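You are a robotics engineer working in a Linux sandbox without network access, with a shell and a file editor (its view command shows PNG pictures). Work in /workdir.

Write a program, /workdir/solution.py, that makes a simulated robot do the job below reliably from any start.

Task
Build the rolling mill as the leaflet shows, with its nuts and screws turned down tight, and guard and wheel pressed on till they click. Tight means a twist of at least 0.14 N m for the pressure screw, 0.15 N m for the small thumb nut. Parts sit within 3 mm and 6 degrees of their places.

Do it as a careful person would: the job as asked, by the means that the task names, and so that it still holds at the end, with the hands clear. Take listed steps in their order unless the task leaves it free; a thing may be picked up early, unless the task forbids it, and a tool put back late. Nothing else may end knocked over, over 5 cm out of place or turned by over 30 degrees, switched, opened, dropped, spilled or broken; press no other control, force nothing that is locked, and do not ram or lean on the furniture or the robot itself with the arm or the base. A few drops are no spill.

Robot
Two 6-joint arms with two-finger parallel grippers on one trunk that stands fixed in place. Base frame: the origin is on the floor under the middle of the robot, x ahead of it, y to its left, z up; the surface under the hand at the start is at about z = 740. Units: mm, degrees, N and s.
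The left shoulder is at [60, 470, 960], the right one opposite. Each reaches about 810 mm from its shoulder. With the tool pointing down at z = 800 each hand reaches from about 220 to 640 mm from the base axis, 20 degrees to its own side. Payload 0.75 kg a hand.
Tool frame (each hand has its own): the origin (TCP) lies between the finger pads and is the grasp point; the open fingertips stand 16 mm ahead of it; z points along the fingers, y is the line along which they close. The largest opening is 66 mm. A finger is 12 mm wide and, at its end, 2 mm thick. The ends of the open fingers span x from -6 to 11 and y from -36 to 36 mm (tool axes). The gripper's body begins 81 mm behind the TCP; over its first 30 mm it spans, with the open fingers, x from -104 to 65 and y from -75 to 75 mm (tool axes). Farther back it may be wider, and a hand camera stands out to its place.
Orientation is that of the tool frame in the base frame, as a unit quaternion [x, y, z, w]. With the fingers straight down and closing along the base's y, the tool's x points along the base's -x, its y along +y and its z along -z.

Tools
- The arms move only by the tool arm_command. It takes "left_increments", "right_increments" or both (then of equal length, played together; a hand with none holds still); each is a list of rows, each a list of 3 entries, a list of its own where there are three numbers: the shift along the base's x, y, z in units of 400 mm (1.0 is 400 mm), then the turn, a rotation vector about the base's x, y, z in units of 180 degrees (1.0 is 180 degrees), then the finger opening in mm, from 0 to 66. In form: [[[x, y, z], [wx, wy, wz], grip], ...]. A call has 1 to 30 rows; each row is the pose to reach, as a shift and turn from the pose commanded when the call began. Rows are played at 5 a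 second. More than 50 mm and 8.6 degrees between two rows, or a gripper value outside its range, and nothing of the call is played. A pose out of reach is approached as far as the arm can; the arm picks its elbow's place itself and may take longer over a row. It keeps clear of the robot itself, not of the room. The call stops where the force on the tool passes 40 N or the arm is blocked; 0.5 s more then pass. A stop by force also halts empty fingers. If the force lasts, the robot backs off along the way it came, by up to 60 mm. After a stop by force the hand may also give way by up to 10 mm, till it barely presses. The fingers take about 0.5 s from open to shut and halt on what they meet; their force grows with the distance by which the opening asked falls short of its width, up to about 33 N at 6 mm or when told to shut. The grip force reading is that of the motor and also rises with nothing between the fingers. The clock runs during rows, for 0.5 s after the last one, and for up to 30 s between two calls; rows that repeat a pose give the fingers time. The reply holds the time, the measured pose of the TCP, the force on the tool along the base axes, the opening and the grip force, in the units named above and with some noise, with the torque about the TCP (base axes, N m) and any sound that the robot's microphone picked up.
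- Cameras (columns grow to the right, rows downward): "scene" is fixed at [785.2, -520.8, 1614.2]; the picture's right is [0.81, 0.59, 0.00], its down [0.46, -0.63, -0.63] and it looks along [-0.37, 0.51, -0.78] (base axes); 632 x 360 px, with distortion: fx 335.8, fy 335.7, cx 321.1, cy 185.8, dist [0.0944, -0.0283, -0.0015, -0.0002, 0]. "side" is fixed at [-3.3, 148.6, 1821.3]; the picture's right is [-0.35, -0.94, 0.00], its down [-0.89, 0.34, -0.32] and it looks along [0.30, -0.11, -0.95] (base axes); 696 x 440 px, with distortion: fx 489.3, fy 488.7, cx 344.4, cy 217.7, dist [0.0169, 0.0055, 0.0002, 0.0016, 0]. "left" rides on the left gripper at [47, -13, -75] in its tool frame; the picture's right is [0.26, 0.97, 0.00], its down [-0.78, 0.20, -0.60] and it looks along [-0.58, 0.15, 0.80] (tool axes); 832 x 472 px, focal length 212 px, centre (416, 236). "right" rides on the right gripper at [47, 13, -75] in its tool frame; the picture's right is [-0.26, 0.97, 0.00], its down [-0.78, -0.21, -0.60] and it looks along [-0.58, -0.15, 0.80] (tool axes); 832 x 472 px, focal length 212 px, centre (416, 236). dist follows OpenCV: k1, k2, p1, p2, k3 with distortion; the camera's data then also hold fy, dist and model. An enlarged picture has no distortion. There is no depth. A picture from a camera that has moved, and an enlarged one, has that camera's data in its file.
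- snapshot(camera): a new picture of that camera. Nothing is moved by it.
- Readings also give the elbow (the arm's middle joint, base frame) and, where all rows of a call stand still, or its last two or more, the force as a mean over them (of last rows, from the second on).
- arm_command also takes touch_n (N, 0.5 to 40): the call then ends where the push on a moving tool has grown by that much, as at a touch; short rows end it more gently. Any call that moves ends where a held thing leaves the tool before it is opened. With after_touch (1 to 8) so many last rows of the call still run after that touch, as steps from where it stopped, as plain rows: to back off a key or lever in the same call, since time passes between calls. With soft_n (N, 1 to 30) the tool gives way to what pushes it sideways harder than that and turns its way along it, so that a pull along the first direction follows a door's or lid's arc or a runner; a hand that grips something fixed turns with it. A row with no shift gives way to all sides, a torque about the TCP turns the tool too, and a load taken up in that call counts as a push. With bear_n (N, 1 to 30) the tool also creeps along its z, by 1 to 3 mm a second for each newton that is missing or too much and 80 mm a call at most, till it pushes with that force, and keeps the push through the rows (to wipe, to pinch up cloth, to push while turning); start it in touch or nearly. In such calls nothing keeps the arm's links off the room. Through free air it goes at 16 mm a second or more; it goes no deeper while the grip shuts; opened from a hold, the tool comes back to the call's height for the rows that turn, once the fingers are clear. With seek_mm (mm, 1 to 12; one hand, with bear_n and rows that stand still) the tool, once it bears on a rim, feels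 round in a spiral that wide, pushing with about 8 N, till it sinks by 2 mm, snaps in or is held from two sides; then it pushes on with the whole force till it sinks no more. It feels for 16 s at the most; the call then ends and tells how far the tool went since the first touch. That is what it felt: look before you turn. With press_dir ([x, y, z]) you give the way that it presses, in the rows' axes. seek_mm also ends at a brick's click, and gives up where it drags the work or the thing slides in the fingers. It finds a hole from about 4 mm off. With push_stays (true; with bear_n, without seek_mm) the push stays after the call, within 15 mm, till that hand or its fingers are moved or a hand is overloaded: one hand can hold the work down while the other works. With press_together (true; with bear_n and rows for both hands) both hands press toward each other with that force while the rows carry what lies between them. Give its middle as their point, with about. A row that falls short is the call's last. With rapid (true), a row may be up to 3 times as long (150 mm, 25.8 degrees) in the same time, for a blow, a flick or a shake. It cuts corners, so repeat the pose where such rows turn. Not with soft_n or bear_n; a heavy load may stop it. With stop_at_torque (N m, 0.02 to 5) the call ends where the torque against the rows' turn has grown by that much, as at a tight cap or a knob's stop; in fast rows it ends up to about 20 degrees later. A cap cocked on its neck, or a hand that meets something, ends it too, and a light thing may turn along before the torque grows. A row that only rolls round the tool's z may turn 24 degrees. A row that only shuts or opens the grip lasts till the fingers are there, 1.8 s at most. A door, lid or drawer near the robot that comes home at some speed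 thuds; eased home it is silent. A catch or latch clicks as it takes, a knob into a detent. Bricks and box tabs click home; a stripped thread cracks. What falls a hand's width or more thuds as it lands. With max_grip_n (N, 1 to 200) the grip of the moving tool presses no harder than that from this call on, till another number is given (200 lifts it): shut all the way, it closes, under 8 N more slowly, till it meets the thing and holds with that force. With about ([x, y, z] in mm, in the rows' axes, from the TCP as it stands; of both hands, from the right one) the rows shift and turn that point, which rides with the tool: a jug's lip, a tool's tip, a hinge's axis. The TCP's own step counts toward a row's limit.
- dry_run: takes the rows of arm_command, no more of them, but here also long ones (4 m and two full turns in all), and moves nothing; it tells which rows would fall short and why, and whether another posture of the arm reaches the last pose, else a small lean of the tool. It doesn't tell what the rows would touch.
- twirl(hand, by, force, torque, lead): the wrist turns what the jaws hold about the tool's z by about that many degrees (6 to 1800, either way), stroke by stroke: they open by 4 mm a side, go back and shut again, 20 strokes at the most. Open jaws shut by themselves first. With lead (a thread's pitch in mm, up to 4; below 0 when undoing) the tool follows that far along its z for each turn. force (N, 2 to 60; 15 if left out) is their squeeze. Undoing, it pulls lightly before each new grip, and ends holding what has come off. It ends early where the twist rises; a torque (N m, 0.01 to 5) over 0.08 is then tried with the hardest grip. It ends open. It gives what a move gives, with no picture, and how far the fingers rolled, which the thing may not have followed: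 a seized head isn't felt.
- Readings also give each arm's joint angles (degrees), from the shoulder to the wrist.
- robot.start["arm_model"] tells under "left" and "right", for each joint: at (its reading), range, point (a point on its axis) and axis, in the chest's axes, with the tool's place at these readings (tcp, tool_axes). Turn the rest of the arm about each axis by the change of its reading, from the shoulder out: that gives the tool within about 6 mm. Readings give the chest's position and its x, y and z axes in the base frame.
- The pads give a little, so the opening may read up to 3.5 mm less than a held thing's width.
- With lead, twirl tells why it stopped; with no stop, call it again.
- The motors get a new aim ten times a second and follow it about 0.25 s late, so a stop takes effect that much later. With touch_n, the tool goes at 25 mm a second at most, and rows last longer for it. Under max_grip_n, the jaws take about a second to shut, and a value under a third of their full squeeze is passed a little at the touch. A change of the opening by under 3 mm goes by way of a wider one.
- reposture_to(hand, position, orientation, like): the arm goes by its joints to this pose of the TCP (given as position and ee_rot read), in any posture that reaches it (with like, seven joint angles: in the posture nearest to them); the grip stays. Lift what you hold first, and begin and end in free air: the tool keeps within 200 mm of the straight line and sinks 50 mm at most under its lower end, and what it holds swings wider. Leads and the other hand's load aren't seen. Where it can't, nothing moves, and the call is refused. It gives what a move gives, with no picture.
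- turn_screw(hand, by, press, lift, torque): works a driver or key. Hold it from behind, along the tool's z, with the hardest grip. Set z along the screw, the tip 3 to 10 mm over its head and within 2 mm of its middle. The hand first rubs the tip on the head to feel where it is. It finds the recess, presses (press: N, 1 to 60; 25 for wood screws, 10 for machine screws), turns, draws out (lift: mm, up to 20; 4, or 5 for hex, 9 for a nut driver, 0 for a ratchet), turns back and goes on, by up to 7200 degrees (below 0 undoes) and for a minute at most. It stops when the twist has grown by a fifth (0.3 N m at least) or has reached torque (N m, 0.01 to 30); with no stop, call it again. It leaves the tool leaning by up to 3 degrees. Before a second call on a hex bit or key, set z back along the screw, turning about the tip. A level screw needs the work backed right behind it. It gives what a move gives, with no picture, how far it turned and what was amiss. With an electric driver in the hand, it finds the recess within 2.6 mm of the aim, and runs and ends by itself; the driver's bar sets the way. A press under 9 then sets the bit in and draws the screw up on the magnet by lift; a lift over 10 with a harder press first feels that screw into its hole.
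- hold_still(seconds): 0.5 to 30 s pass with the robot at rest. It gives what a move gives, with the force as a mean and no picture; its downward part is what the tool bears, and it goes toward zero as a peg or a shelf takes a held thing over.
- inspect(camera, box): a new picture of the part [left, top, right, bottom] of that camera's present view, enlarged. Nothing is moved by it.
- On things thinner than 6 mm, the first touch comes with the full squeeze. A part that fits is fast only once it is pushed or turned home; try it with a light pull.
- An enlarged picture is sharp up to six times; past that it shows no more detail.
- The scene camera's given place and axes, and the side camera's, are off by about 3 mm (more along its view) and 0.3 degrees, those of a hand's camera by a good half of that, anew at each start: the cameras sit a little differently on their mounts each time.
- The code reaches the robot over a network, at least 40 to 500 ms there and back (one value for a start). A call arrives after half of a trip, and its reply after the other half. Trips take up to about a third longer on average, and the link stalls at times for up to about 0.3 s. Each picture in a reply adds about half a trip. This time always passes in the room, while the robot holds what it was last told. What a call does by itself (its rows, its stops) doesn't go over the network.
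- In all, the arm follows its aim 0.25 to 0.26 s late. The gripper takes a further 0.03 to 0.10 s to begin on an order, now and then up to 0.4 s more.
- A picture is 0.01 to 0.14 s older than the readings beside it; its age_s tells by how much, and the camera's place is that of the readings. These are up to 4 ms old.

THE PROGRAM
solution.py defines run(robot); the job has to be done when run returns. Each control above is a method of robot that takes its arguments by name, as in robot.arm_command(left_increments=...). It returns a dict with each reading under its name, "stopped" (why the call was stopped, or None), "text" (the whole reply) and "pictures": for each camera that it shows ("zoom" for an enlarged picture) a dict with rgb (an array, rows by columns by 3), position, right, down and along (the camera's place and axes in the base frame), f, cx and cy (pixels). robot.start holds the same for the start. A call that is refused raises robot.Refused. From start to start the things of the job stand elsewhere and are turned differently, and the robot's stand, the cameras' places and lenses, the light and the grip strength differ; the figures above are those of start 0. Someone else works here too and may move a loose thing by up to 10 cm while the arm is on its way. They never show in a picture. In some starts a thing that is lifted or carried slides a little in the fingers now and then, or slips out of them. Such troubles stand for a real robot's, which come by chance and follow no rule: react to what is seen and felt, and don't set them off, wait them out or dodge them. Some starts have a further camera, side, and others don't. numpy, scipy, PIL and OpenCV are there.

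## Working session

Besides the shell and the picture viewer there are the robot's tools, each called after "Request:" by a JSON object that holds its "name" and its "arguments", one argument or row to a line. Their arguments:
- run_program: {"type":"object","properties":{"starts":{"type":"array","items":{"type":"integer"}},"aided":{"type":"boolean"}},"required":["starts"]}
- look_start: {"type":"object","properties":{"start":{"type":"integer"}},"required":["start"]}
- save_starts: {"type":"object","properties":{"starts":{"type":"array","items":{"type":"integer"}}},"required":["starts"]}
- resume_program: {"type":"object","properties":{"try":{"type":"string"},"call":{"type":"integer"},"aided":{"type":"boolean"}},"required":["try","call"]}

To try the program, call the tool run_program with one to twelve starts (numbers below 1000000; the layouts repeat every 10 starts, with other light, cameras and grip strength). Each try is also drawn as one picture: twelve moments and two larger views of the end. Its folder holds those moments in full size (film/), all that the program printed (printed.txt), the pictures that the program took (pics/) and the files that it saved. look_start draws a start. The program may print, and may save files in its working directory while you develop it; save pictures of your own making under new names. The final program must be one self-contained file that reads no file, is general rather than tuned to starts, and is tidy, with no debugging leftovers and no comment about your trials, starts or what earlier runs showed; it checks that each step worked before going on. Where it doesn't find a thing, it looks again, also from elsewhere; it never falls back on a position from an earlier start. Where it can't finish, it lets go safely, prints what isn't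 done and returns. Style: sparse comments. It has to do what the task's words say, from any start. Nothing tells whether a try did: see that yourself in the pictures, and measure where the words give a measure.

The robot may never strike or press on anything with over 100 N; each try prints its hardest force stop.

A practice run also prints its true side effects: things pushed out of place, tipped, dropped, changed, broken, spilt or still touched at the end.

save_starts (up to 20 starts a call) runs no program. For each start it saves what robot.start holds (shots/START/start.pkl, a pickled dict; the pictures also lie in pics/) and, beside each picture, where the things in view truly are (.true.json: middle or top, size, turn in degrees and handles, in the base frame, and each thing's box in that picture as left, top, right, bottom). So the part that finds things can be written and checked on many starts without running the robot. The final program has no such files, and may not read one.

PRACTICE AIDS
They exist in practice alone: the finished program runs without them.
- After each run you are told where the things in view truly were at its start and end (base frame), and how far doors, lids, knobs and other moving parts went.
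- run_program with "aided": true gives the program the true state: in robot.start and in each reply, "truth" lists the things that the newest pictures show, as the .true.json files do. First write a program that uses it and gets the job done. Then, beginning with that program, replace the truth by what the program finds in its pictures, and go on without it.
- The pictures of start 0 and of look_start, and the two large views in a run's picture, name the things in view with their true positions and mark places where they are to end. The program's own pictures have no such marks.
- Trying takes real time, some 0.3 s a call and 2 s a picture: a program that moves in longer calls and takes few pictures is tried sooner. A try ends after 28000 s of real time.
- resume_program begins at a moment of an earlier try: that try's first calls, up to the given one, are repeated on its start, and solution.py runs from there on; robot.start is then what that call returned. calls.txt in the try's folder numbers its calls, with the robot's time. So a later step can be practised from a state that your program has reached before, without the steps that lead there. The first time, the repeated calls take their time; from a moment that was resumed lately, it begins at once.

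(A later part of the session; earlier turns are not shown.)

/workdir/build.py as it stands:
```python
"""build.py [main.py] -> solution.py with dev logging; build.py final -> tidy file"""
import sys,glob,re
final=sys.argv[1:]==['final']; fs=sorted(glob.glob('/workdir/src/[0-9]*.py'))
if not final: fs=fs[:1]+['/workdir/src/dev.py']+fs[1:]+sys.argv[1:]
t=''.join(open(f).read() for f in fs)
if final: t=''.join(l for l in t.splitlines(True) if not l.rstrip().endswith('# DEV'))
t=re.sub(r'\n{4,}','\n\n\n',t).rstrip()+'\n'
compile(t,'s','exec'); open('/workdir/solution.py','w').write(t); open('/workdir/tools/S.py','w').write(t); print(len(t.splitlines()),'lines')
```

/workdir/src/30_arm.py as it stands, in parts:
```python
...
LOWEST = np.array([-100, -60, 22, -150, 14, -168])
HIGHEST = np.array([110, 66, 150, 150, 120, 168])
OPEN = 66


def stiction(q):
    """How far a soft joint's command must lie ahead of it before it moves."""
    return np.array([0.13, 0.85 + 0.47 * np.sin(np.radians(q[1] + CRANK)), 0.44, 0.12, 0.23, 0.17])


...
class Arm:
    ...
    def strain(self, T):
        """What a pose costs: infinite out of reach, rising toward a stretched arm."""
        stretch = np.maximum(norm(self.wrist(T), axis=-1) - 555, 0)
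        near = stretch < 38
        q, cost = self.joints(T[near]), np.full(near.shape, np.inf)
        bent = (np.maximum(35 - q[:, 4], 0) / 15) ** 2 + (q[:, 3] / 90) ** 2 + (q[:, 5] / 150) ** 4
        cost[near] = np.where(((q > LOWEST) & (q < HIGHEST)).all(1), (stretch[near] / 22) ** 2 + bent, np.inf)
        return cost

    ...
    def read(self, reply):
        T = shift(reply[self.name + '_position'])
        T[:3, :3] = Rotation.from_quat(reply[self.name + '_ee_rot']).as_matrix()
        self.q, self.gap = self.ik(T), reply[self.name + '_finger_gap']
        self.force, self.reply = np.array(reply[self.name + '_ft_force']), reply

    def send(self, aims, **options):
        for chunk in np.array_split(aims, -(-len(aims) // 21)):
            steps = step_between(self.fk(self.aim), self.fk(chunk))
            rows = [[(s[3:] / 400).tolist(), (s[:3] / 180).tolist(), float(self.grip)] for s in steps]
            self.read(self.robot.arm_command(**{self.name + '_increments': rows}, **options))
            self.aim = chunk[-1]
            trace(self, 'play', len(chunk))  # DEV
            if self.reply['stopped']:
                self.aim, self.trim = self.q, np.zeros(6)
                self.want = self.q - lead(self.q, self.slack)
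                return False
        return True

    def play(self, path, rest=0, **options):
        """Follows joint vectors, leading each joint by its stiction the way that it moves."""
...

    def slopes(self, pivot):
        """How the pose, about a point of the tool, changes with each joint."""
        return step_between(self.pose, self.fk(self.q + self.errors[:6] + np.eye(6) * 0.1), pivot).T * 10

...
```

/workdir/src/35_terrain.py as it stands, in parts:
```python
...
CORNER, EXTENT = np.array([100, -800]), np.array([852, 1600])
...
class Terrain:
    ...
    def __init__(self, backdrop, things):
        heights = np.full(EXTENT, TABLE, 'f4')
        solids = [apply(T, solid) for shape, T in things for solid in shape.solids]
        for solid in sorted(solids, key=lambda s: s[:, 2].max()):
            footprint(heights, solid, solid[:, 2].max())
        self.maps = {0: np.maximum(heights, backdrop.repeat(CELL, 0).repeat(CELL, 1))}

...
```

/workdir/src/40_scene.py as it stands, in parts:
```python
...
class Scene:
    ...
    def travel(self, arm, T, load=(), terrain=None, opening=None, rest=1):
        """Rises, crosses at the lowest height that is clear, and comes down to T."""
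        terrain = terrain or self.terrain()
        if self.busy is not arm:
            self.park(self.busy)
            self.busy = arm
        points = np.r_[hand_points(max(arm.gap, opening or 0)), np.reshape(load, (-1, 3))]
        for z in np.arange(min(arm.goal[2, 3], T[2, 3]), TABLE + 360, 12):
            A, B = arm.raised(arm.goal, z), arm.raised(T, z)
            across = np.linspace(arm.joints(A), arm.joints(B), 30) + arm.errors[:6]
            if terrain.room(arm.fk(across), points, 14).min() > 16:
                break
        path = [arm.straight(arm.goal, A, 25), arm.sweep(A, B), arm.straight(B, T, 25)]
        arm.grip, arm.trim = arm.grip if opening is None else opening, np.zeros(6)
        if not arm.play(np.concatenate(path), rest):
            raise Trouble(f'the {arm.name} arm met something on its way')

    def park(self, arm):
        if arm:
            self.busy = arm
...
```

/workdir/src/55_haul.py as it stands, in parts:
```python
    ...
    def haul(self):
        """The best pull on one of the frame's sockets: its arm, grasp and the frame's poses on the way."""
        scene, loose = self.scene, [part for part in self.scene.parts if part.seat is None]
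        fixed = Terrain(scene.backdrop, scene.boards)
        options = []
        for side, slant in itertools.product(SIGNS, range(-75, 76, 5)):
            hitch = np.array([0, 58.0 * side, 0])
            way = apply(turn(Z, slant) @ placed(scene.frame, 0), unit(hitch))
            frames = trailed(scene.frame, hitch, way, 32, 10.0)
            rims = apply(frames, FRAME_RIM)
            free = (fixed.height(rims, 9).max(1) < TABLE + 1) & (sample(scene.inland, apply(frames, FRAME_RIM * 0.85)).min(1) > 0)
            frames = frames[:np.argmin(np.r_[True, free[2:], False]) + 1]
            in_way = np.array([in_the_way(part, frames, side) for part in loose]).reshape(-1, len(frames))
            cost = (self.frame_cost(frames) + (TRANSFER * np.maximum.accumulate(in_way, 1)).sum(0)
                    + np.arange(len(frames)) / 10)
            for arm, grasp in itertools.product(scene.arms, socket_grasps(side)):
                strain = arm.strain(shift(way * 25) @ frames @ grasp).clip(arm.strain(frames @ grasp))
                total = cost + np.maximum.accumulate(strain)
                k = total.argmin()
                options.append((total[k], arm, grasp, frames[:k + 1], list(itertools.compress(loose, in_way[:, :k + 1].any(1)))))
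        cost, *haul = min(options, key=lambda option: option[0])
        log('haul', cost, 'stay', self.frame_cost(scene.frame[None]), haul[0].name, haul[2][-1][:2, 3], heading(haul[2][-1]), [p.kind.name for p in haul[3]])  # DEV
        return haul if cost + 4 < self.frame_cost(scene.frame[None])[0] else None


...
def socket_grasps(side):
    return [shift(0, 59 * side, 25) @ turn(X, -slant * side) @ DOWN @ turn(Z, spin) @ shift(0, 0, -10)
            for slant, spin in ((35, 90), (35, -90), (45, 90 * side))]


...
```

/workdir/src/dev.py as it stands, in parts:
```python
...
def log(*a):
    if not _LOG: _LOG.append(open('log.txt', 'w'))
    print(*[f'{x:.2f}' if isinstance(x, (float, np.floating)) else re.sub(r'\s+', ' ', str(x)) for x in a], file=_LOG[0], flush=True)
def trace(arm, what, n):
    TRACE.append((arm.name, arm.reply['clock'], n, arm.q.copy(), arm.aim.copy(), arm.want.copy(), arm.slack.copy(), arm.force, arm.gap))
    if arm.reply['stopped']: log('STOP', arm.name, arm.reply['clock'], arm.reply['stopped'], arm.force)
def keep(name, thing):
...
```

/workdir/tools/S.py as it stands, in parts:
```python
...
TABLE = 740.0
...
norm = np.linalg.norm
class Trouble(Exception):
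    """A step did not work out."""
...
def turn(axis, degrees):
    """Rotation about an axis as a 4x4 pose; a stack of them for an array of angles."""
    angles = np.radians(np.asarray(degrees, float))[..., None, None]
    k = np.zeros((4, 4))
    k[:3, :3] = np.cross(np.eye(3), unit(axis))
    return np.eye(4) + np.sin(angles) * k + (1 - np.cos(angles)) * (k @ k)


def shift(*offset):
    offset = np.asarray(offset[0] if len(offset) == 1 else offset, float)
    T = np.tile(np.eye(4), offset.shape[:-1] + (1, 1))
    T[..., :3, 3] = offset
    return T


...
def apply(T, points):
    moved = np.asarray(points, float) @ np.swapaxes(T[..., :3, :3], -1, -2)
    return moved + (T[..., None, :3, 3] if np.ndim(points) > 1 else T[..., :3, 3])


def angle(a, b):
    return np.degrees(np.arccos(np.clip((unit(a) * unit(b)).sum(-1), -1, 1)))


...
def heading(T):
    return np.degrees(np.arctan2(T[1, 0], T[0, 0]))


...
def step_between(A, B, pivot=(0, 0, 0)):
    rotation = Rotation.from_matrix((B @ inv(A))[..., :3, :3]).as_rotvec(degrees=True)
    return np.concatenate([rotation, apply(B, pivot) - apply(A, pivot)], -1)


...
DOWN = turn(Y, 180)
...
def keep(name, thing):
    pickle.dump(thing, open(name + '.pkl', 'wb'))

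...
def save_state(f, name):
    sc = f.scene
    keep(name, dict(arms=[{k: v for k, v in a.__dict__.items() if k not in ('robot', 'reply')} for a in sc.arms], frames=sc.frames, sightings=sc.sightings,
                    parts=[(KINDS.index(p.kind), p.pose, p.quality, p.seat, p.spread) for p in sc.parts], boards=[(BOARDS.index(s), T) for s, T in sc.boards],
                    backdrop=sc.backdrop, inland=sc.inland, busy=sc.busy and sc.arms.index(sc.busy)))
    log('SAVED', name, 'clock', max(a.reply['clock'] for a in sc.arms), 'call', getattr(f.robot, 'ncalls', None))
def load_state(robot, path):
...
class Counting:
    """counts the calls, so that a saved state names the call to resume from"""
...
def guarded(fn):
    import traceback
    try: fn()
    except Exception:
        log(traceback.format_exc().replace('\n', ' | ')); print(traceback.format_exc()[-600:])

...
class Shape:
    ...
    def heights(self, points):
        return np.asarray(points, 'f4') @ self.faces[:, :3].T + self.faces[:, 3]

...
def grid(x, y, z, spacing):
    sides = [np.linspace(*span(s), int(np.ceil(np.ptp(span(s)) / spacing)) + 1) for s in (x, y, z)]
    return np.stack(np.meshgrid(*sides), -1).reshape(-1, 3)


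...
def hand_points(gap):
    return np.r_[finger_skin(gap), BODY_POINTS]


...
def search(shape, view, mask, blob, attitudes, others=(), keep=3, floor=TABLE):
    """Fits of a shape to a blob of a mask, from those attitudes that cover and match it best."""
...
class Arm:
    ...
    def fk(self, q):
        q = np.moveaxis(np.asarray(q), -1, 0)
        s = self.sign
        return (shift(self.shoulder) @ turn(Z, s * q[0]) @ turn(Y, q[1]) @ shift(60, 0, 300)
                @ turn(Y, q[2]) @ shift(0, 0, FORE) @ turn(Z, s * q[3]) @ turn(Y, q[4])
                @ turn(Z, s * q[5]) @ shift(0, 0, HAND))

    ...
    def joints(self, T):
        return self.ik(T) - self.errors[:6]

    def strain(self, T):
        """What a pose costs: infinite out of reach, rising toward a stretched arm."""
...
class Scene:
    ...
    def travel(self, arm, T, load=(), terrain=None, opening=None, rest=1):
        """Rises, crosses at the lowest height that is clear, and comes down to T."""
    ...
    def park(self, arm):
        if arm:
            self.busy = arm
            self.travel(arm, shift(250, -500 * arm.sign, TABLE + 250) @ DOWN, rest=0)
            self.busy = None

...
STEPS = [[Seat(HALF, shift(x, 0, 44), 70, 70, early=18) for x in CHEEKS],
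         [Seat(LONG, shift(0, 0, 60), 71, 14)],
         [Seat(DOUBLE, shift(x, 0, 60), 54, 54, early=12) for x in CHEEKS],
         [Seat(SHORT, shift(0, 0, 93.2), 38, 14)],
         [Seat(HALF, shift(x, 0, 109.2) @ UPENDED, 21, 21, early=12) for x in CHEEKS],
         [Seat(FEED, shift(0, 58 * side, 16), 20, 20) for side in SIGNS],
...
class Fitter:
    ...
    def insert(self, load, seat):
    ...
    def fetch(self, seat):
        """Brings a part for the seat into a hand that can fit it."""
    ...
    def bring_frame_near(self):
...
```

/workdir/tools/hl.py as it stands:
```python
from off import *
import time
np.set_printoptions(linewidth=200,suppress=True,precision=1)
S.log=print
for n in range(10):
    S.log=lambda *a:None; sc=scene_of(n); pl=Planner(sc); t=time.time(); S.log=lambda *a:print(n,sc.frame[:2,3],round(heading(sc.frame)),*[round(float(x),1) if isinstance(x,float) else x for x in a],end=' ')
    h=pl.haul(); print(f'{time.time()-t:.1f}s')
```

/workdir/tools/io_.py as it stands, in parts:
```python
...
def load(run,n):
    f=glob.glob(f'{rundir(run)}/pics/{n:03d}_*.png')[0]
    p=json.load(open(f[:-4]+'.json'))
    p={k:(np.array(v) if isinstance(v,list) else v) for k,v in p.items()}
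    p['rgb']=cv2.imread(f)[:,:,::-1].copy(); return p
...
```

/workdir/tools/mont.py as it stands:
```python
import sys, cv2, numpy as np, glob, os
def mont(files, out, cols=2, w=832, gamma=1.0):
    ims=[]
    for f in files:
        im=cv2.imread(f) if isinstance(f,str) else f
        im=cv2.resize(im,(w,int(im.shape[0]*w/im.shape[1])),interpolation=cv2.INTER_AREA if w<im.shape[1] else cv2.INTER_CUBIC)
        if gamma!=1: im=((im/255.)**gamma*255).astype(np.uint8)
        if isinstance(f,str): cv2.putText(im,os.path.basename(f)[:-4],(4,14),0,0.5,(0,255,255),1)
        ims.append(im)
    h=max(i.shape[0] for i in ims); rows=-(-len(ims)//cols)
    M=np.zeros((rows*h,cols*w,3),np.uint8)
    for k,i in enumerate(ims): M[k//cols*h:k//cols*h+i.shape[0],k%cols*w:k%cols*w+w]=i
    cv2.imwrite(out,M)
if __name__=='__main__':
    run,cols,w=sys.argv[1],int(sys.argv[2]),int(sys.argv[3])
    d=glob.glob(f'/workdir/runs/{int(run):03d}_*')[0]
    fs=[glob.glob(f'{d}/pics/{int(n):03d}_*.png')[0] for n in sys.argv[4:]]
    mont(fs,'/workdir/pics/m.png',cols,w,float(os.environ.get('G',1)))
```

View /workdir/start0/pics/000_scene.png

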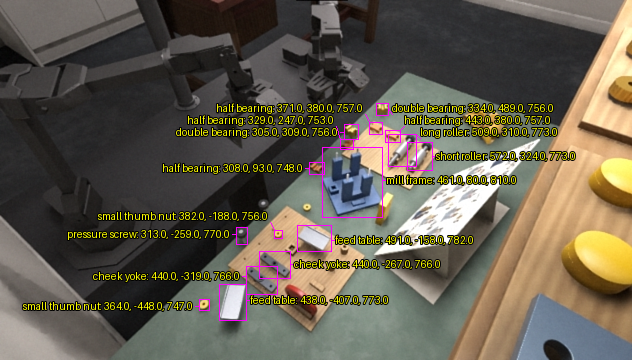

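```bash
cd /workdir; tail -n +1 runs/017_start16/log.txt | cut -c1-330 | sed -n 1,45p; ls runs/016_start16 | head -30; python3 -c "
import pickle;s=pickle.load(open('shots/0/start.pkl','rb'));print(s.keys());print(s['arm_model']);print(s['text'][:1500])"
```

```text
haul 20.30 stay [163.88] left [345.3 -51.64] 89.01 []
[ 75.52 50.74 62.72 -35.08 61.64 -88.03] [ 75.76 50.64 63.36 -36.25 60.38 -86.7 ] clock: 238.8 left_position: [301.8, -61.7, 814.0] left_ee_rot: [0.962, 0.006, 0.274, 0.011] left_ft_force: [1.0, -4.2, 4.4] left_mean force: [0.92, -3.92, 3.68] left_torque: [0.29, 0.11, 0.23] left_finger_gap: 66.0 left_gripper_force: 0.0 left_join
[ 73.02 56.47 60.12 -37.05 57.38 -87.3 ] [ 155.07 -529.05 -22.98] [329.78 -59.48 773.19] left hand would fall short: row 1 (row 1: the arm would meet the robot's body; short by 41.0 mm and 0.0 degrees; no clear posture reaches the last pose from here; it does with the tool turned by [-9.0, 10.0, -6.0] degrees about the base axes
[ 75.31 51.56 61.64 -35.16 60.94 -89.02] [ 74.04 53.53 60.95 -36.79 58.48 -87.09] clock: 240.4 left_position: [304.7, -66.5, 811.7] left_ee_rot: [0.961, -0.002, 0.275, 0.016] left_ft_force: [-9.0, 18.5, 9.4] left_torque: [0.18, 1.06, -0.19] left_finger_gap: 66.0 left_gripper_force: 0.0 left_joint angles: [75.3, 51.6, 0.0, 61.6, 
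left (285, -52, 772) 35 0 0 0.3735983906595173 [ 77. 53. 68. -38. 57. 99.] left hand would fall short: row 1 (row 1: the arm would meet the robot's body; short by 47.0 mm and 178.0 degrees; no clear posture reaches the last pose from here; it does with the tool turned by [-9.0, 10.0, -6.0] degrees about the base axes)
left (285, -52, 772) 35 0 180 0.26446206243047177 [ 77. 53. 68. -38. 57. -81.] left hand would fall short: row 1 (row 1: the arm would meet the robot's body; short by 47.0 mm and 2.0 degrees; no clear posture reaches the last pose from here; it does with the tool turned by [0.0, 15.0, 0.0] degrees about the base axes)
left (285, -52, 772) 20 0 0 0.14026414307348178 [ 73. 53. 63. -19. 58. 83.] left hand would fall short: row 1 (row 1: the arm would meet the robot's body; short by 44.0 mm and 176.0 degrees; another posture of the arm reaches the last pose)
left (285, -52, 772) 20 0 180 0.22038611277740985 [ 73. 53. 63. -19. 58. -97.] every row is in reach
left (330, -52, 772) 45 0 0 0.5571826287189214 [ 76. 56. 65. -51. 57. 105.] left hand would fall short: row 1 (row 1: the arm would meet the robot's body; short by 33.0 mm and 178.0 degrees; another posture of the arm reaches the last pose)
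left (330, -52, 772) 45 0 180 0.378123456467383 [ 76. 56. 65. -51. 57. -75.] left hand would fall short: row 1 (row 1: the arm would meet the robot's body; short by 33.0 mm and 10.0 degrees; no clear posture reaches the last pose from here; it does with the tool turned by [-16.0, 21.0, -15.0] degrees about the base axes)
left (285, 50, 772) 45 0 0 0.9723174541765169 [ 78. 40. 101. -61. 49. 127.] left hand would fall short: row 1 (row 1: the arm would meet the robot's body; short by 127.0 mm and 178.0 degrees; no clear posture reaches the last pose from here; it does with the tool turned by [0.0, 15.0, 0.0] degrees about the base axes)
left (285, 50, 772) 45 0 180 0.4820193673492413 [ 78. 40. 101. -61. 49. -53.] left hand would fall short: row 1 (row 1: the arm would meet the robot's body; short by 128.0 mm and 10.0 degrees; no clear posture reaches the last pose from here; it does with the tool turned by [-1.0, 30.0, 0.0] degrees about the base axes)
left (285, 150, 772) 45 0 0 1.5622958824033835 [ 75. 31. 124. -76. 43. 144.] left hand would fall short: row 1 (row 1: the arm would meet the robot's body; short by 222.0 mm and 176.0 degrees; no clear posture reaches the last pose from here; it does with the tool turned by [0.0, 15.0, 0.0] degrees about the base axes)
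left (285, 150, 772) 45 0 180 0.7195655481820941 [ 75. 31. 124. -76. 43. -36.] left hand would fall short: row 1 (row 1: the arm would meet the robot's body; short by 226.0 mm and 10.0 degrees; no clear posture reaches the last pose from here; it does with the tool turned by [-1.0, 30.0, 0.0] degrees about the base axes)
left (285, 300, 772) 45 0 0 inf [ 63. 22. 154. -110. 42. 175.] left hand would fall short: row 1 (row 1: the arm would meet the robot's body; short by 369.0 mm and 175.0 degrees; no clear posture reaches the last pose from here; it does with the tool turned by [-1.0, 15.0, 0.0] degrees about the base axes)
left (285, 300, 772) 45 0 180 inf [ 63. 22. 154. -110. 42. -5.] left hand would fall short: row 1 (row 1: the arm would meet the robot's body; short by 377.0 mm and 11.0 degrees; no clear posture reaches the last pose from here; it does with the tool turned by [-2.0, 30.0, 0.0] degrees about the base axes)
left (300, 0, 850) 45 0 0 0.5894110982362343 [ 78. 38. 86. -51. 57. 108.] every row is in reach
left (300, 0, 850) 45 0 180 0.3740827483352932 [ 78. 38. 86. -51. 57. -72.] every row is in reach
left (300, 0, 772) 45 -50 0 4.631846031328871 [ 67. 36. 110. -127. 15. 143.] every row is in reach
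left (300, 0, 772) 45 -50 180 3.814698308581067 [ 67. 36. 110. -127. 15. -37.] left hand would fall short: row 1 (row 1: the arm would meet the robot's body; short by 78.0 mm and 49.0 degrees; no clear posture reaches the last pose from here; it does with the tool turned by [-13.0, -2.0, -7.0] degrees about the base axes)
right (285, -52, 772) 35 0 0 0.33349122201880677 [ 75. 53. 68. -34. 60. 99.] right hand would fall short: row 1 (row 1: the arm would meet the other arm; short by 226.0 mm and 12.0 degrees; no clear posture reaches the last pose from here; it does with the tool turned by [-2.0, -15.0, 0.0] degrees about the base axes)
right (285, -52, 772) 35 0 180 0.23176753069572714 [ 75. 53. 68. -34. 60. -81.] right hand would fall short: row 1 (row 1: the arm would meet the other arm; short by 282.0 mm and 89.0 degrees; no clear posture reaches the last pose from here)
right (285, -52, 772) 20 0 0 0.1205862619759073 [ 70. 53. 63. -15. 61. 82.] right hand would fall short: row 1 (row 1: the arm would meet the other arm; short by 228.0 mm and 6.0 degrees; no clear posture reaches the last pose from here)
right (285, -52, 772) 20 0 180 0.20804131545959167 [ 70. 53. 63. -15. 61. -98.] right hand would fall short: row 1 (row 1: the arm would meet the other arm; short by 264.0 mm and 82.0 degrees; no clear posture reaches the last pose from here)
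right (330, -52, 772) 45 0 0 0.504227682981329 [ 73. 56. 66. -47. 60. 104.] right hand would fall short: row 1 (row 1: the arm would meet the other arm; short by 223.0 mm and 15.0 degrees; no clear posture reaches the last pose from here; it does with the tool turned by [3.0, 30.0, 0.0] degrees about the base axes)
right (330, -52, 772) 45 0 180 0.332946428068348 [ 73. 56. 66. -47. 60. -76.] right hand would fall short: row 1 (row 1: the arm would meet the other arm; short by 283.0 mm and 88.0 degrees; no clear posture reaches the last pose from here; it does with the tool turned by [4.0, 30.0, 0.0] degrees about the base axes)
right (285, 50, 772) 45 0 0 0.9045834607194465 [ 75. 40. 101. -57. 52. 126.] right hand would fall short: row 1 (row 1: the arm would meet the other arm; short by 82.0 mm and 7.0 degrees; no clear posture reaches the last pose from here; it does with the tool turned by [22.0, -3.0, 20.0] degrees about the base axes)
right (285, 50, 772) 45 0 180 0.42497587846872886 [ 75. 40. 101. -57. 52. -54.] right hand would fall short: row 1 (row 1: the arm would meet the other arm; short by 194.0 mm and 74.0 degrees; no clear posture reaches the last pose from here)
right (285, 150, 772) 45 0 0 1.4755632996190406 [ 72. 31. 125. -72. 45. 143.] every row is in reach
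right (285, 150, 772) 45 0 180 0.6476673064047346 [ 72. 31. 125. -72. 45. -37.] right hand would fall short: row 1 (row 1: the arm would meet the robot's body; short by 84.0 mm and 39.0 degrees; no clear posture reaches the last pose from here; it does with the tool turned by [5.0, 30.0, 0.0] degrees about the base axes)
right (285, 300, 772) 45 0 0 inf [ 61. 22. 154. -106. 45. 174.] every row is in reach
right (285, 300, 772) 45 0 180 inf [ 61. 22. 154. -106. 45. -6.] right hand would fall short: row 1 (row 1: the arm would meet the robot's body; short by 62.0 mm and 40.0 degrees; no clear posture reaches the last pose from here; it does with the tool turned by [5.0, 30.0, 0.0] degrees about the base axes)
right (300, 0, 850) 45 0 0 0.5355978981397234 [ 75. 37. 86. -47. 60. 107.] right hand would fall short: row 1 (row 1: the arm would meet the other arm; short by 157.0 mm and 13.0 degrees; no clear posture reaches the last pose from here; it does with the tool turned by [3.0, 30.0, 0.0] degrees about the base axes)
right (300, 0, 850) 45 0 180 0.3282946863551627 [ 75. 37. 86. -47. 60. -73.] right hand would fall short: row 1 (row 1: the arm would meet the other arm; short by 219.0 mm and 80.0 degrees; no clear posture reaches the last pose from here)
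right (300, 0, 772) 45 -50 0 4.046234530596882 [ 64. 36. 110. -123. 17. 142.] right hand would fall short: row 1 (row 1: the arm would meet the other arm; short by 130.0 mm and 15.0 degrees; no clear posture reaches the last pose from here; it does with the tool turned by [-3.0, 25.0, 16.0] degrees about the base axes)
right (300, 0, 772) 45 -50 180 3.243615608008061 [ 64. 36. 110. -123. 17. -38.] right hand would fall short: row 1 (row 1: joint 4 at its end (1 is at the shoulder); short by 93.0 mm and 24.0 degrees; no clear posture reaches the last pose from here; it does with the tool turned by [-2.0, 26.0, 16.0] degrees about the base axes)
calls.txt
film
film.png
hauled.pkl
log.txt
o001.jpg
o002.jpg
o003.jpg
o004.jpg
o005.jpg
o006.jpg
o007.jpg
o008.jpg
o009.jpg
o010.jpg
o011.jpg
o012.jpg
o013.jpg
o014.jpg
o015.jpg
o016.jpg
o017.jpg
o018.jpg
o019.jpg
o020.jpg
o021.jpg
o022.jpg
o023.jpg
o024.jpg
o025.jpg
dict_keys(['stopped', 'text', 'clock', 'left_position', 'left_ee_rot', 'left_ft_force', 'left_torque', 'left_finger_gap', 'left_gripper_force', 'left_joint angles', 'left_elbow', 'right_position', 'right_ee_rot', 'right_ft_force', 'right_torque', 'right_finger_gap', 'right_gripper_force', 'right_joint angles', 'right_elbow', 'chest position', 'chest axes', 'pictures', 'arm_model'])
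{'left': {'at': [51.51, 15.33, 0.0, 81.41, -0.06, 83.99, 51.43], 'range': [[-175.0, 175.0], [-104.0, 70.0], [0.0, 0.0], [2.0, 178.0], [-175.0, 175.0], [-105.0, 126.0], [-175.0, 175.0]], 'point': [[60.0, 470.0, -48.0], [60.0, 470.0, 0.0], [60.0, 470.0, 0.0], [145.1, 363.0, 273.6], [268.8, 207.5, 250.1], [330.6, 129.8, 238.3], [329.8, 130.9, 133.6]], 'axis': [[0.0, 0.0, -1.0], [0.7827, 0.6224, 0.0], [0.0, 0.0, 0.0], [0.7827, 0.6224, 0.0], [-0.6181, 0.7773, 0.1174], [0.7827, 0.6224, 0.001], [0.0072, -0.0106, 0.9999]], 'slides': [False, False, False, False, False, False, False], 'tcp': [329.2, 131.9, 38.6], 'tool_axes': [[-1.0, 0.0006, 0.0064], [0.0007, 0.9999, 0.0106], [-0.0064, 0.0106, -0.9999]]}, 'right': {'at': [50.37, 8.47, 0.0, 74.59, -0.09, 97.57, 50.33], 'range': [[-175.0, 175.0], [-104.0, 70.0], [0.0, 0.0], [2.0, 178.0], [-175.0, 175.0], [-105.0, 126.0], [-175.0, 175.0]], 'point': [[60.0, -470.0, -48.1], [60.0, -470.0, 0.0], [60.0, -470.0, 0.0], [125.7, -390.6, 288.0], [252.4, -237.7, 312.1], [315.7, -161.3, 324.2], [315.1, -162.2, 219.5]], 'axis': [[0.0, 0.0, 1.0], [-0.7701, 0.6379, 0.0], [0.0, 0.0, 0.0], [-0.7701, 0.6379, 0.0], [0.6332, 0.7645, 0.1209], [-0.77, 0.638, -0.0015], [-0.0058, -0.0094, -0.9999]], 'slides': [False, False, False, False, False, False, False], 'tcp': [314.6, -163.1, 124.5], 'tool_axes': [[-1.0, 0.0003, 0.005], [0.0003, 1.0, -0.0094], [-0.005, -0.0094, -0.9999]]}}
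clock: 0.0
left_position: [329.1, 131.8, 998.5]
left_ee_rot: [0.0, 1.0, 0.005, -0.004]
left_ft_force: [0.2, 0.0, 0.2]
left_torque: [-0.01, 0.02, -0.04]
left_finger_gap: 65.9
left_gripper_force: 0.1
left_joint angles: [51.5, 15.3, 0.0, 81.4, -0.1, 84.0, 51.4]
left_elbow: [144.8, 363.0, 1233.9]
right_position: [314.7, -163.1, 1084.6]
right_ee_rot: [0.0, 1.0, -0.004, -0.003]
right_ft_force: [-0.3, -0.3, 0.7]
right_torque: [0.02, 0.01, 0.03]
right_finger_gap: 65.9
right_gripper_force: 0.2
right_joint angles: [50.4, 8.5, 0.0, 74.6, -0.1, 97.6, 50.3]
right_elbow: [126.2, -391.1, 1248.0]
chest position: [0.1, 0.1, 960.1]
chest axes: [[1.0, 0.0, 0.0], [0.0, 1.0, 0.0], [0.0, 0.0, 1.0]]
```

```bash
cd /workdir; cat > mains/t2.py <<'EOF'


def run(robot):
    f=Fitter(Counting(robot)); sc=f.scene
    def go():
        for arm in sc.arms: sc.park(arm)
        rng=np.random.default_rng(1); out=[]
        arm=sc.arms[0]
        sc.travel(arm,shift(330,200,1000)@DOWN)
        arm.errors[:]=0
        def dry(*Ts):
            rows=[]
            for T in Ts:
                s=step_between(arm.fk(arm.aim),T); rows.append([(s[3:]/400).tolist(),(s[:3]/180).tolist(),44.])
            return robot.dry_run(**{arm.name+'_increments':rows})['text']
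        n=0
        while n<420:
            p=(rng.uniform(150,370),rng.uniform(-100,560))
            R=turn(Z,rng.uniform(-100,60))@turn(Y,-rng.choice([0,15,30,45,55]))@DOWN@turn(Z,rng.uniform(0,360))
            A,B=shift(*p,960)@R,shift(*p,700)@R
            if max(arm.strain(np.array([A,B,shift(*p,820)@R])))>6: continue
            qs=np.linspace(arm.aim,arm.joints(A),5)[1:]
            t=dry(*arm.fk(qs),B); out.append((A,B,t)); n+=1
        keep('probe',out)
    guarded(go)
EOF
python3 build.py mains/t2.py
```

```text
1869 lines
```

Request:
{"name": "run_program", "arguments": {
  "starts": [16]
}}

```text
start 16: the program ran to its end; ended at 109 s after 423 calls; force stops 0; side effects: none; picture: runs/018_start16/film.png
truly, at the start (base frame, mm): mill frame middle [398.0, -74.0, 810.0], turned 90.0 degrees; long roller middle [519.0, 212.0, 773.0], turned -2.0 degrees; short roller middle [583.0, 224.0, 773.0], turned -2.0 degrees; half bearing middle [411.0, 129.0, 757.0], turned 173.0 degrees; double bearing middle [407.0, 203.0, 765.0], turned -123.0 degrees; half bearing middle [456.0, 285.0, 757.0], turned -92.0 degrees; feed table middle [483.0, -261.0, 782.0], turned 47.0 degrees; cheek yoke middle [608.0, -229.0, 758.0], turned -173.0 degrees; half bearing middle [511.0, 335.0, 754.0], turned 161.0 degrees; double bearing middle [304.0, 53.0, 756.0], turned -26.0 degrees; half bearing middle [384.0, 287.0, 757.0], turned -92.0 degrees; feed table middle [565.0, -87.0, 773.0], turned -71.0 degrees; cheek yoke middle [367.0, -420.0, 758.0], turned -111.0 degrees; pressure screw middle [294.0, -347.0, 770.0], turned 147.0 degrees; small thumb nut middle [650.0, -328.0, 747.0], turned 149.0 degrees; small thumb nut middle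 [483.0, -417.0, 756.0], turned 91.0 degrees
truly, at the end (base frame, mm): mill frame middle [398.0, -74.0, 810.0], turned 90.0 degrees; long roller middle [519.0, 212.0, 773.0], turned -2.0 degrees; short roller middle [583.0, 224.0, 773.0], turned -2.0 degrees; half bearing middle [411.0, 129.0, 757.0], turned 173.0 degrees; double bearing middle [407.0, 203.0, 765.0], turned -123.0 degrees; half bearing middle [456.0, 285.0, 757.0], turned -92.0 degrees; feed table middle [483.0, -261.0, 782.0], turned 47.0 degrees; cheek yoke middle [608.0, -229.0, 758.0], turned -173.0 degrees; half bearing middle [511.0, 335.0, 754.0], turned 161.0 degrees; double bearing middle [304.0, 53.0, 756.0], turned -26.0 degrees; half bearing middle [384.0, 287.0, 757.0], turned -92.0 degrees; feed table middle [565.0, -87.0, 773.0], turned -71.0 degrees; cheek yoke middle [367.0, -420.0, 758.0], turned -111.0 degrees; pressure screw middle [294.0, -347.0, 770.0], turned 147.0 degrees; small thumb nut middle [650.0, -328.0, 747.0], turned 149.0 degrees; small thumb nut middle [483.0, -417.0, 756.0], turned 91.0 degrees
```

```bash
cd /workdir/tools; cat > body.py <<'EOF'
from off import *
import re,collections
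np.set_printoptions(linewidth=200,suppress=True,precision=1)
P=pickle.load(open('/workdir/runs/018_start16/probe.pkl','rb'))
c=collections.Counter(); D=[]
for A,B,t in P:
    m=re.search(r'\(row (\d): (.*?); short by ([\d.]+) mm and ([\d.]+)',t)
    c[(m.group(1),m.group(2)) if m else t[:30]]+=1
    if not m: D.append((B,0))
    elif m.group(1)=='5' and 'body' in m.group(2): D.append((shift(0,0,float(m.group(3)))@B,1))
print(c); pickle.dump(D,open('bodyD.pkl','wb'))
for T,h in sorted([d for d in D if d[1] and angle(d[0][:3,2],-Z)<1],key=lambda d:d[0][0,3]): print(T[:3,3],round(heading(T)))
EOF
python3 body.py
```

```text
Counter({('5', "the arm would meet the robot's body"): 171, 'every row is in reach': 167, ('4', 'joint 6 at its end (1 is at the shoulder)'): 63, ('5', 'joint 6 at its end (1 is at the shoulder)'): 10, ('3', 'joint 6 at its end (1 is at the shoulder)'): 9})
[153.  -66.3 846. ] 56
[155.8  -0.1 849. ] 133
[166.7 -61.7 846. ] 93
[167.6  79.4 849. ] -118
[172.8  -4.4 848. ] 139
[173.5  68.6 849. ] -127
[174.1  34.1 846. ] 13
[175.3 -66.6 849. ] -127
[178.1  46.9 849. ] -115
[178.9 185.3 846. ] 59
[183.6  17.8 846. ] 29
[185.2  80.3 846. ] 14
[187.7 -51.1 846. ] 62
[189.6 217.  846. ] -81
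[194.8  73.1 846. ] 25
[195.3 231.8 846. ] 94
[196.5  -9.  849. ] -124
[197.2  87.5 824. ] 13
[197.7 112.6 846. ] 40
[208.1  27.2 849. ] -115
[212.4 -28.9 845. ] 75
[214.5  60.8 763. ] -179
[215.2 122.8 824. ] 43
[216.3 128.1 742. ] 4
[220.3 -12.3 787. ] -161
[221.6  15.4 808. ] 40
[221.6 101.  813. ] 137
[222.5 -37.5 761. ] 166
[226.1  82.8 816. ] 101
[228.4  -3.6 810. ] -94
[228.6  41.6 762. ] -174
[230.1  82.2 806. ] 77
[230.5 -61.4 761. ] 158
[238.8 238.6 787. ] -128
[240.3 242.9 789. ] -103
[242.7 -30.1 736. ] 44
[244.9 239.5 734. ] 3
[246.6 -53.3 757. ] -91
[279.9  68.6 726. ] 25
```

```bash
cd /workdir/tools; cat > body2.py <<'EOF'
from off import *
np.set_printoptions(linewidth=200,suppress=True,precision=1)
D=pickle.load(open('bodyD.pkl','rb')); T=np.array([d[0] for d in D]); h=np.array([d[1] for d in D])>0
def dist(p,pts,T=T):
    P=apply(T,pts); d=np.stack([P[...,0]-p[0],abs(P[...,1])-p[1],P[...,2]-p[2]],-1)
    return (norm(np.maximum(d,0),axis=-1)+np.minimum(d.max(-1),0))
def pts(p):
    return np.r_[grid((-6,10),(-p[3],p[3]),(16,16),99),grid((p[4],p[5]),p[6],(p[7],p[7]),10),grid((p[8],p[9]),p[10],(p[11],p[11]),10),grid((-20,20),p[12],(-60,-60),10),grid(p[13],p[13],(-200,-200),20),grid(p[13],p[13],(-150,-150),20)]
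def res(p):
    d=dist(p,pts(p)).min(1)-p[14]
    return np.r_[d[h],np.minimum(d[~h],0)]
p0=np.array([170,260,820,26,-104,65,25,-81,-20,20,77,-75,50,40,10.])
s=least_squares(lambda p:np.r_[res(p),(p-p0)/30],p0,loss='soft_l1',f_scale=3,diff_step=1e-2)
print(s.x); r=res(s.x); print(np.percentile(r[:h.sum()],[0,5,25,50,75,95,100]),r[h.sum():].min())
for box in ((s.x[:3]),):
    d=dist(box,hand_points(44)).min(1); print(np.percentile(d[h],[0,5,25,50,75,95,100]),np.sort(d[~h])[:20])
    for k in np.argsort(-d*h)[:10]: print(d[k].round(),T[k,:3,3],T[k,:3,2].round(2)*100,T[k,:3,0]*100)
EOF
python3 body2.py
```

```text
[ 243.7  634.5  883.9   35.  -100.1   43.7   13.3  -93.9  -23.6   29.1   53.8  -37.6   59.5   17.3  -52.8]
[-13.9  -7.2  -1.6  -0.4   2.    8.6  19.2] -5.253194118258271
[-86.8 -69.9 -62.4 -54.7 -50.8 -46.7 -41. ] [-89.9 -86.4 -85.7 -85.4 -82.  -74.9 -74.2 -72.8 -72.6 -71.3 -70.8 -70.4 -70.3 -70.3 -70.1 -70.1 -69.3 -69.3 -68.7 -68.1]
-86.0 [357.8  96.2 700. ] [ 73. -38. -57.] [68.  26.6 68.4]
15.0 [342.  559.1 700. ] [   0.    0. -100.] [ 26.5 -96.4  -0. ]
29.0 [337.6 291.3 700. ] [   0.   -0. -100.] [-100.     1.3   -0. ]
-61.0 [262.1 237.2 700. ] [   0.    0. -100.] [ -8.  -99.7  -0. ]
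-8.0 [327.1 536.  700. ] [  6. -25. -97.] [ 34.2 -90.4  25.7]
-46.0 [253.8  80.9 700. ] [-13. -81. -57.] [-83.7 -22.3  49.9]
34.0 [361.4 200.4 700. ] [   0.   -0. -100.] [ 28.9 -95.7   0. ]
37.0 [350.8  56.  700. ] [  2. -26. -97.] [-98.7 -15.7   1.9]
-44.0 [269.4 227.8 700. ] [   0.   -0. -100.] [-93.7  35.   -0. ]
35.0 [354.5 476.5 700. ] [   0.   -0. -100.] [-78.2 -62.3   0. ]
```

```bash
cd /workdir/tools; cat > body2.py <<'EOF'
from off import *
np.set_printoptions(linewidth=200,suppress=True,precision=1)
D=pickle.load(open('bodyD.pkl','rb')); T=np.array([d[0] for d in D]); h=np.array([d[1] for d in D])>0
def dist(p,pts,T=T):
    P=apply(T,pts); d=np.stack([P[...,0]-p[0],abs(P[...,1])-p[1],P[...,2]-p[2]],-1)
    return (norm(np.maximum(d,0),axis=-1)+np.minimum(d.max(-1),0))
H=hand_points(44)
def res(p,H=H):
    d=dist(p,H).min(1)-p[3]
    return np.r_[d[h],np.minimum(d[~h],0)]
for yw in (300,400,600):
  s=least_squares(res,[170,yw,820,10.],loss='soft_l1',f_scale=3,diff_step=1e-2)
  print(s.x,s.cost); r=res(s.x); print(np.percentile(r[:h.sum()],[0,5,25,50,75,95,100]),np.sort(r[h.sum():])[:12])
d=dist(s.x,H); o=d.min(1)-s.x[3]
for k in [*np.argsort(-o*h)[:8],*np.argsort(o*h)[:8],*np.argsort(o*~h)[:6]]: print(h[k],o[k].round(),T[k,:3,3],T[k,:3,2].round(2)*100,H[d[k].argmin()],apply(T[k],H[d[k].argmin()]))
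EOF
python3 body2.py
```

```text
[ 201.8 2511.5  858.4  -26.1] 2349.8776298875177
[-28.5 -16.6  -3.3   1.2   5.1   7.5  10.9] [-31.4 -22.5 -22.5 -21.8 -21.3 -11.4  -6.8  -6.1  -6.   -4.8  -4.6  -4. ]
[ 183.6 1327.6  840.2   -8. ] 2349.1753043941853
[-28.4 -16.5  -3.2   1.3   5.1   7.5  10.9] [-31.3 -22.6 -22.5 -21.8 -21.4 -11.4  -6.8  -6.1  -5.9  -4.8  -4.6  -4.1]
[195.4 610.5 852.1 -19.8] 2200.8723152792963
[-25.9 -16.3  -3.    1.1   5.    7.5  10.8] [-31.5 -22.6 -22.5 -21.9 -21.4 -11.6  -6.9  -6.2  -4.8  -4.6  -3.3  -3.1]
True 11.0 [240.3 242.9 789. ] [   0.   -0. -100.] [ 23.8  49.8 -46. ] [186.5 230.5 835. ]
True 9.0 [238.8 238.6 787. ] [   0.   -0. -100.] [ 23.8  49.8 -46. ] [185.  250.7 833. ]
True 9.0 [212.4 -28.9 845. ] [   0.    0. -100.] [ -6.8 -28.6   4. ] [183.  -27.9 841. ]
True 8.0 [151.1  30.9 870. ] [ 70. -42. -57.] [ -6.  -24.7  15.5] [147.7  28.5 840.5]
True 8.0 [237.3  39.1 816. ] [ 22. -14. -97.] [ 18.8  44.2 -30. ] [183.8  40.8 834.7]
True 8.0 [223.2 175.7 820. ] [ -3. -50. -87.] [-15.8  40.5 -22. ] [180.5 187.4 840.2]
True 8.0 [215.2 122.8 824. ] [   0.   -0. -100.] [-13.4 -32.7 -16. ] [183.2 137.6 840. ]
True 8.0 [228.4  -3.6 810. ] [   0.   -0. -100.] [ 18.8  44.2 -30. ] [182.9 -19.1 840. ]
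True -26.0 [277.1  56.  795. ] [ 76.  30. -57.] [  65.   25. -111.] [148.2  35.8 806.5]
True -19.0 [284.4 149.1 785. ] [ 80.  17. -57.] [  65.   25. -111.] [156.3 167.6 805.4]
True -18.0 [271.5 178.5 820. ] [ 64. -30. -71.] [-104.  -25.  -81.] [137.5 176.3 814. ]
True -18.0 [254.5  41.9 754. ] [ 14. -22. -97.] [-104.  -25.  -81.] [138.8  73.3 814.4]
True -17.0 [244.9 239.5 734. ] [   0.    0. -100.] [-104.  -25.  -81.] [139.7 258.9 815. ]
True -17.0 [317.9 388.4 725. ] [ 58.  58. -57.] [ -45.  -45. -240.] [135.4 246.5 815.6]
True -17.0 [281.4 140.6 753. ] [ 54.  46. -71.] [  45.  -45. -150.] [159.   52.8 815.1]
True -17.0 [271.7 157.  799. ] [ 50.   5. -87.] [-104.  -25.  -81.] [138.8 148.6 815.7]
False -31.0 [317. 294. 700.] [ 56.  60. -57.] [ -45.  -45. -240.] [132.  162.7 800.9]
False -23.0 [357.8  96.2 700. ] [ 73. -38. -57.] [ -45.    0. -240.] [153.1 175.5 806.9]
False -23.0 [365.6 129.2 700. ] [ 77.  28. -57.] [   0.  -45. -240.] [153.1  65.4 802. ]
False -22.0 [365.5  30.3 700. ] [ 75. -33. -57.] [ -45.  -45. -240.] [153.8 127.7 785.6]
False -21.0 [367.1 157.7 700. ] [ 77. -29. -57.] [   0.  -45. -240.] [154.3 216.6 804.3]
False -12.0 [303.  -51.7 700. ] [ 50. -50. -71.] [  45.  -45. -195.] [152.   16.8 820.8]
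```

```bash
cd /workdir/tools; cat > body2.py <<'EOF'
from off import *
np.set_printoptions(linewidth=200,suppress=True,precision=1)
D=pickle.load(open('bodyD.pkl','rb')); T=np.array([d[0] for d in D]); h=np.array([d[1] for d in D])>0
def dist(p,pts,T=T):
    P=apply(T,pts); return np.maximum(P[...,0]-p[0],P[...,2]-p[1])
def pts(p):
    return np.r_[grid((-7,11),p[2],(16,16),99),grid(p[3],p[4],(-50,-50),40),grid((p[5],p[6]),p[7],(p[8],p[8]),30),grid(20,p[9],(-80,-80),30),grid(p[10],p[10],(-200,-200),99),grid(p[10],p[10],(-140,-140),99)]
def res(p):
    d=dist(p,pts(p)).min(1)
    return np.r_[np.where(d[h]>0,4*d[h],d[h]),np.minimum(d[~h],0)]
p0=np.array([185,832,26,28,52,-104,60,25,-81,77,25.])
s=least_squares(lambda p:np.r_[res(p),(p-p0)/5],p0,loss='soft_l1',f_scale=3,diff_step=1e-2)
print(s.x); d=dist(s.x,pts(s.x)); H=pts(s.x); o=d.min(1); print(len(H),np.percentile(o[h],[0,5,25,50,75,95,100]),np.sort(o[~h])[:10])
for k in [*np.argsort(-o*h)[:5],*np.argsort(o*h)[:5],*np.argsort(o*~h)[:4]]: print(h[k],o[k].round(),T[k,:3,3],T[k,:3,2].round(2)*100,H[d[k].argmin()],apply(T[k],H[d[k].argmin()]))
print(np.sort([apply(T[k],H[d[k].argmin()])[1] for k in np.nonzero(h)[0]])[-12:])
EOF
python3 body2.py
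```

```text
[ 195.6  832.4   36.    36.8   57.  -102.    37.9   13.3  -96.7   63.3   28.5]
54 [-24.3 -19.   -6.2  -2.4  -0.    6.   12.7] [-22.6 -13.5 -12.4  -9.4  -9.4  -8.9  -7.2  -7.1  -7.   -5.3]
True 13.0 [236.6   7.  832. ] [ 42.  27. -87.] [ 36.8 -57.  -50. ] [154.9  -8.7 845.2]
True 10.0 [230.7 -72.9 838. ] [ 49. -10. -87.] [ 11. -36.  16.] [206.  -81.2 806.6]
True 9.0 [260.3 207.5 771. ] [ 26.  -1. -97.] [ 36.8 -57.  -50. ] [205.1 156.2 808.8]
True 9.0 [237.3  39.1 816. ] [ 22. -14. -97.] [11. 36. 16.] [204.3  38.8 792. ]
True 8.0 [234.4 232.6 827. ] [ 33.  38. -87.] [ 36.8 -57.  -50. ] [160.5 194.4 840. ]
True -24.0 [223.9 -99.9 785. ] [ 20. -46. -87.] [-36.8 -57.  -50. ] [171.3 -35.1 796.2]
True -23.0 [216.8 559.4 811. ] [ 43. -70. -57.] [ 36.8  19.  -50. ] [167.9 602.1 809.5]
True -21.0 [222.5 -37.5 761. ] [  -0.   -0. -100.] [ 36.8 -57.  -50. ] [173.1 -84.  811. ]
True -21.0 [317.9 388.4 725. ] [ 58.  58. -57.] [ -28.5  -28.5 -200. ] [174.4 270.9 809.9]
True -21.0 [242.8 234.2 775. ] [ 25.   6. -97.] [ 36.8  57.  -50. ] [174.8 268.2 811.2]
False -23.0 [317. 294. 700.] [ 56.  60. -57.] [ -28.5  -28.5 -200. ] [173.  182.2 791.4]
False -14.0 [240.2 157.1 700. ] [   0.    0. -100.] [ 36.8  57.  -50. ] [182.1 192.1 750. ]
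False -12.0 [248.5 513.3 700. ] [ -2. -71. -71.] [ 36.8  57.  -50. ] [183.2 559.6 726.4]
False -9.0 [240.7  43.  700. ] [   0.    0. -100.] [ 36.8  57.  -50. ] [186.2  83.5 750. ]
[270.9 273.9 283.6 289.5 291.3 304.9 329.8 372.1 564.  591.3 602.1 612.7]
```

```bash
cd /workdir; python3 - <<'EOF'
import re
def sub(f,a,b,n=1):
    t=open(f).read(); assert a in t,(f,a); open(f,'w').write(t.replace(a,b,n))
f='src/30_arm.py'
sub(f,"OPEN = 66\n","""OPEN = 66
# The robot's own platform lies behind this x and under this z; these points of a hand must keep out of it.
PLATFORM = 205, 843
HULL = np.concatenate([grid((-7, 11), 36, (16, 16), 99), grid(37, 57, (-50, -50), 120),
                       grid((-102, 38), 13, (-97, -97), 70), grid(20, 63, (-80, -80), 130),
                       grid(28, 28, (-200, -140), 99)])
""")
sub(f,"""        cost[near] = np.where(((q > LOWEST) & (q < HIGHEST)).all(1), (stretch[near] / 22) ** 2 + bent, np.inf)
""","""        able = ((q > LOWEST) & (q < HIGHEST)).all(1)
        low = able & (T[near][:, 0, 3] < 400) & (T[near][:, 2, 3] < 900)
        able[low] = ~(apply(self.fk(q[low]), HULL)[..., ::2] < PLATFORM).all(2).any(1)
        cost[near] = np.where(able, (stretch[near] / 22) ** 2 + bent, np.inf)
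""")
sub(f,"            if self.reply['stopped']:\n","            if self.reply['stopped'] or 'out of reach' in self.reply['text']:\n")
sub(f,"""    def slopes(self, pivot):""","""    def settle(self):
        \"\"\"In free air: where the arm has come to rest well off its goal, its command lies off as well.\"\"\"
        miss = step_between(self.goal, self.pose)
        if norm(miss[:3]) > 2 or norm(miss[3:]) > 6:
            log('  settle', miss)  # DEV
            self.aim = self.aim + self.q - self.want
            self.play([self.want], rest=3)

    def slopes(self, pivot):""")
f='src/40_scene.py'
sub(f,"""            raise Trouble(f'the {arm.name} arm met something on its way')
""","""            raise Trouble(f'the {arm.name} arm met something on its way')
        if rest > 2:
            arm.settle()
""")
sub('src/dev.py',"    if arm.reply['stopped']: log","    if 'out of reach' in arm.reply['text']: log('SHORT', arm.name, arm.reply['clock'], arm.reply['text'].split('out of reach')[1][:200])\n    if arm.reply['stopped']: log")
f='src/55_haul.py'
sub(f,"""            for arm, grasp in itertools.product(scene.arms, socket_grasps(side)):
                strain = arm.strain(shift(way * 25) @ frames @ grasp).clip(arm.strain(frames @ grasp))
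                total = cost + np.maximum.accumulate(strain)
""","""            for arm, (grasp, price) in itertools.product(scene.arms, socket_grasps(side)):
                strain = arm.strain(shift(way * 25 + 11 * Z) @ frames @ grasp).clip(arm.strain(frames @ grasp))
                total = cost + np.maximum.accumulate(strain) + price
""")
sub(f,"""    return [shift(0, 59 * side, 25) @ turn(X, -slant * side) @ DOWN @ turn(Z, spin) @ shift(0, 0, -10)
            for slant, spin in ((35, 90), (35, -90), (45, 90 * side))]""","""    return [(shift(0, 59 * side, 25) @ turn(X, -slant * side) @ DOWN @ turn(Z, spin) @ shift(0, 0, -10), price)
            for slant, price in ((22, 2), (33, 1), (45, 0)) for spin in (90, -90)]""")
sub(f,"haul[2][-1][:2, 3], heading(haul[2][-1]),","haul[2][-1][:2, 3], heading(haul[2][-1]), 'tilt', angle(haul[1][:3, 2], -Z), haul[1][1, 0] * np.sign(haul[1][1, 3]),")
EOF
python3 build.py mains/m5.py; cd tools; python3 hl.py
```

```text
1879 lines
0 [457.2  89.4] 145 haul 48.9 stay [312.5] right [367.5  74.2] 113.9 tilt 33.0 0.8 ['pressure screw', 'half bearing', 'nut'] 1.5s
1 [494.   44.9] -90 haul 31.9 stay [427.1] left [356.1  22.3] -88.5 tilt 22.0 0.9 ['feed table', 'pressure screw'] 1.5s
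2 [526.9  80.9] -94 haul 41.7 stay [426.6] left [367.7  67. ] -92.8 tilt 33.0 0.8 ['half bearing', 'nut'] 1.5s
3 [593.9 -11.4] 90 haul 55.0 stay [760.2] right [394.6   8.3] 92.4 tilt 45.0 0.7 ['feed table', 'pressure screw', 'nut'] 1.4s
4 [537.4 -50.8] -88 haul 49.5 stay [614.4] right [357.1 -52.9] -97.9 tilt 33.0 0.8 ['pressure screw', 'double bearing', 'nut', 'nut'] 1.4s
5 [425.7  52.3] 98 haul 33.5 stay [235.3] right [355.7  46.3] 101.6 tilt 22.0 0.9 ['half bearing'] 1.5s
6 [394.1 -59.7] 90 haul 22.1 stay [163.8] right [344.9 -51.6] 89.0 tilt 22.0 0.9 [] 1.4s
7 [449.6 100.4] -93 haul 42.4 stay [136.7] left [390.9  91.3] -90.4 tilt 33.0 0.8 ['feed table', 'nut'] 1.5s
8 [492.6  51.1] -118 haul 46.5 stay [308.4] left [359.8  51.5] -98.3 tilt 22.0 0.9 ['half bearing', 'half bearing', 'nut'] 1.5s
9 [547.7 111.3] 138 haul 96.4 stay [439.9] right [400.  110.9] 98.4 tilt 45.0 0.7 ['feed table', 'guard', 'half bearing', 'nut'] 1.4s
```

```bash
cd /workdir; cat > tools/ed.py <<'EOF'
def sub(f,a,b,n=1):
    f='/workdir/src/'+f if not f.startswith('/') else f
    t=open(f).read(); assert a in t,(f,a); open(f,'w').write(t.replace(a,b,n))
def between(f,a,b,new):
    """replace from the start of a up to (not including) b; b=None: to the end"""
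    f='/workdir/src/'+f; t=open(f).read(); i=t.index(a); j=len(t) if b is None else t.index(b,i+1); open(f,'w').write(t[:i]+new+t[j:])
EOF
cat > tools/L <<'EOF'
#!/bin/bash
# L RUN [start] : filtered log
d=$(ls -d /workdir/runs/$(printf %03d $1)_start${2:-*} | head -1); grep -v '^ rec\|^ *\[o\|^note\|^    creep\|^  rec' $d/log.txt | cut -c1-${W:-210}
EOF
chmod +x tools/L
python3 - <<'EOF'
import sys; sys.path.insert(0,'/workdir/tools')
from ed import *
sub('35_terrain.py',"        heights = np.full(EXTENT, TABLE, 'f4')\n","        heights = np.full(EXTENT, TABLE, 'f4')\n        heights[:PLATFORM[0] - CORNER[0] - 12] = PLATFORM[1] - 12\n")
EOF
cat > mains/r.py <<'EOF'


def run(robot):
    f=load_state(Counting(robot),'/workdir/runs/016_start16/surveyed.pkl'); sc=f.scene; f.robot.ncalls=156
    def go():
        f.bring_frame_near(); save_state(f,'hauled')
        for i,step in enumerate(STEPS[:8]):
            for seat in step: f.insert(f.fetch(seat),seat)
            save_state(f,f'step{i}')
    guarded(go)
EOF
python3 build.py mains/r.py
```

```text
1874 lines
```

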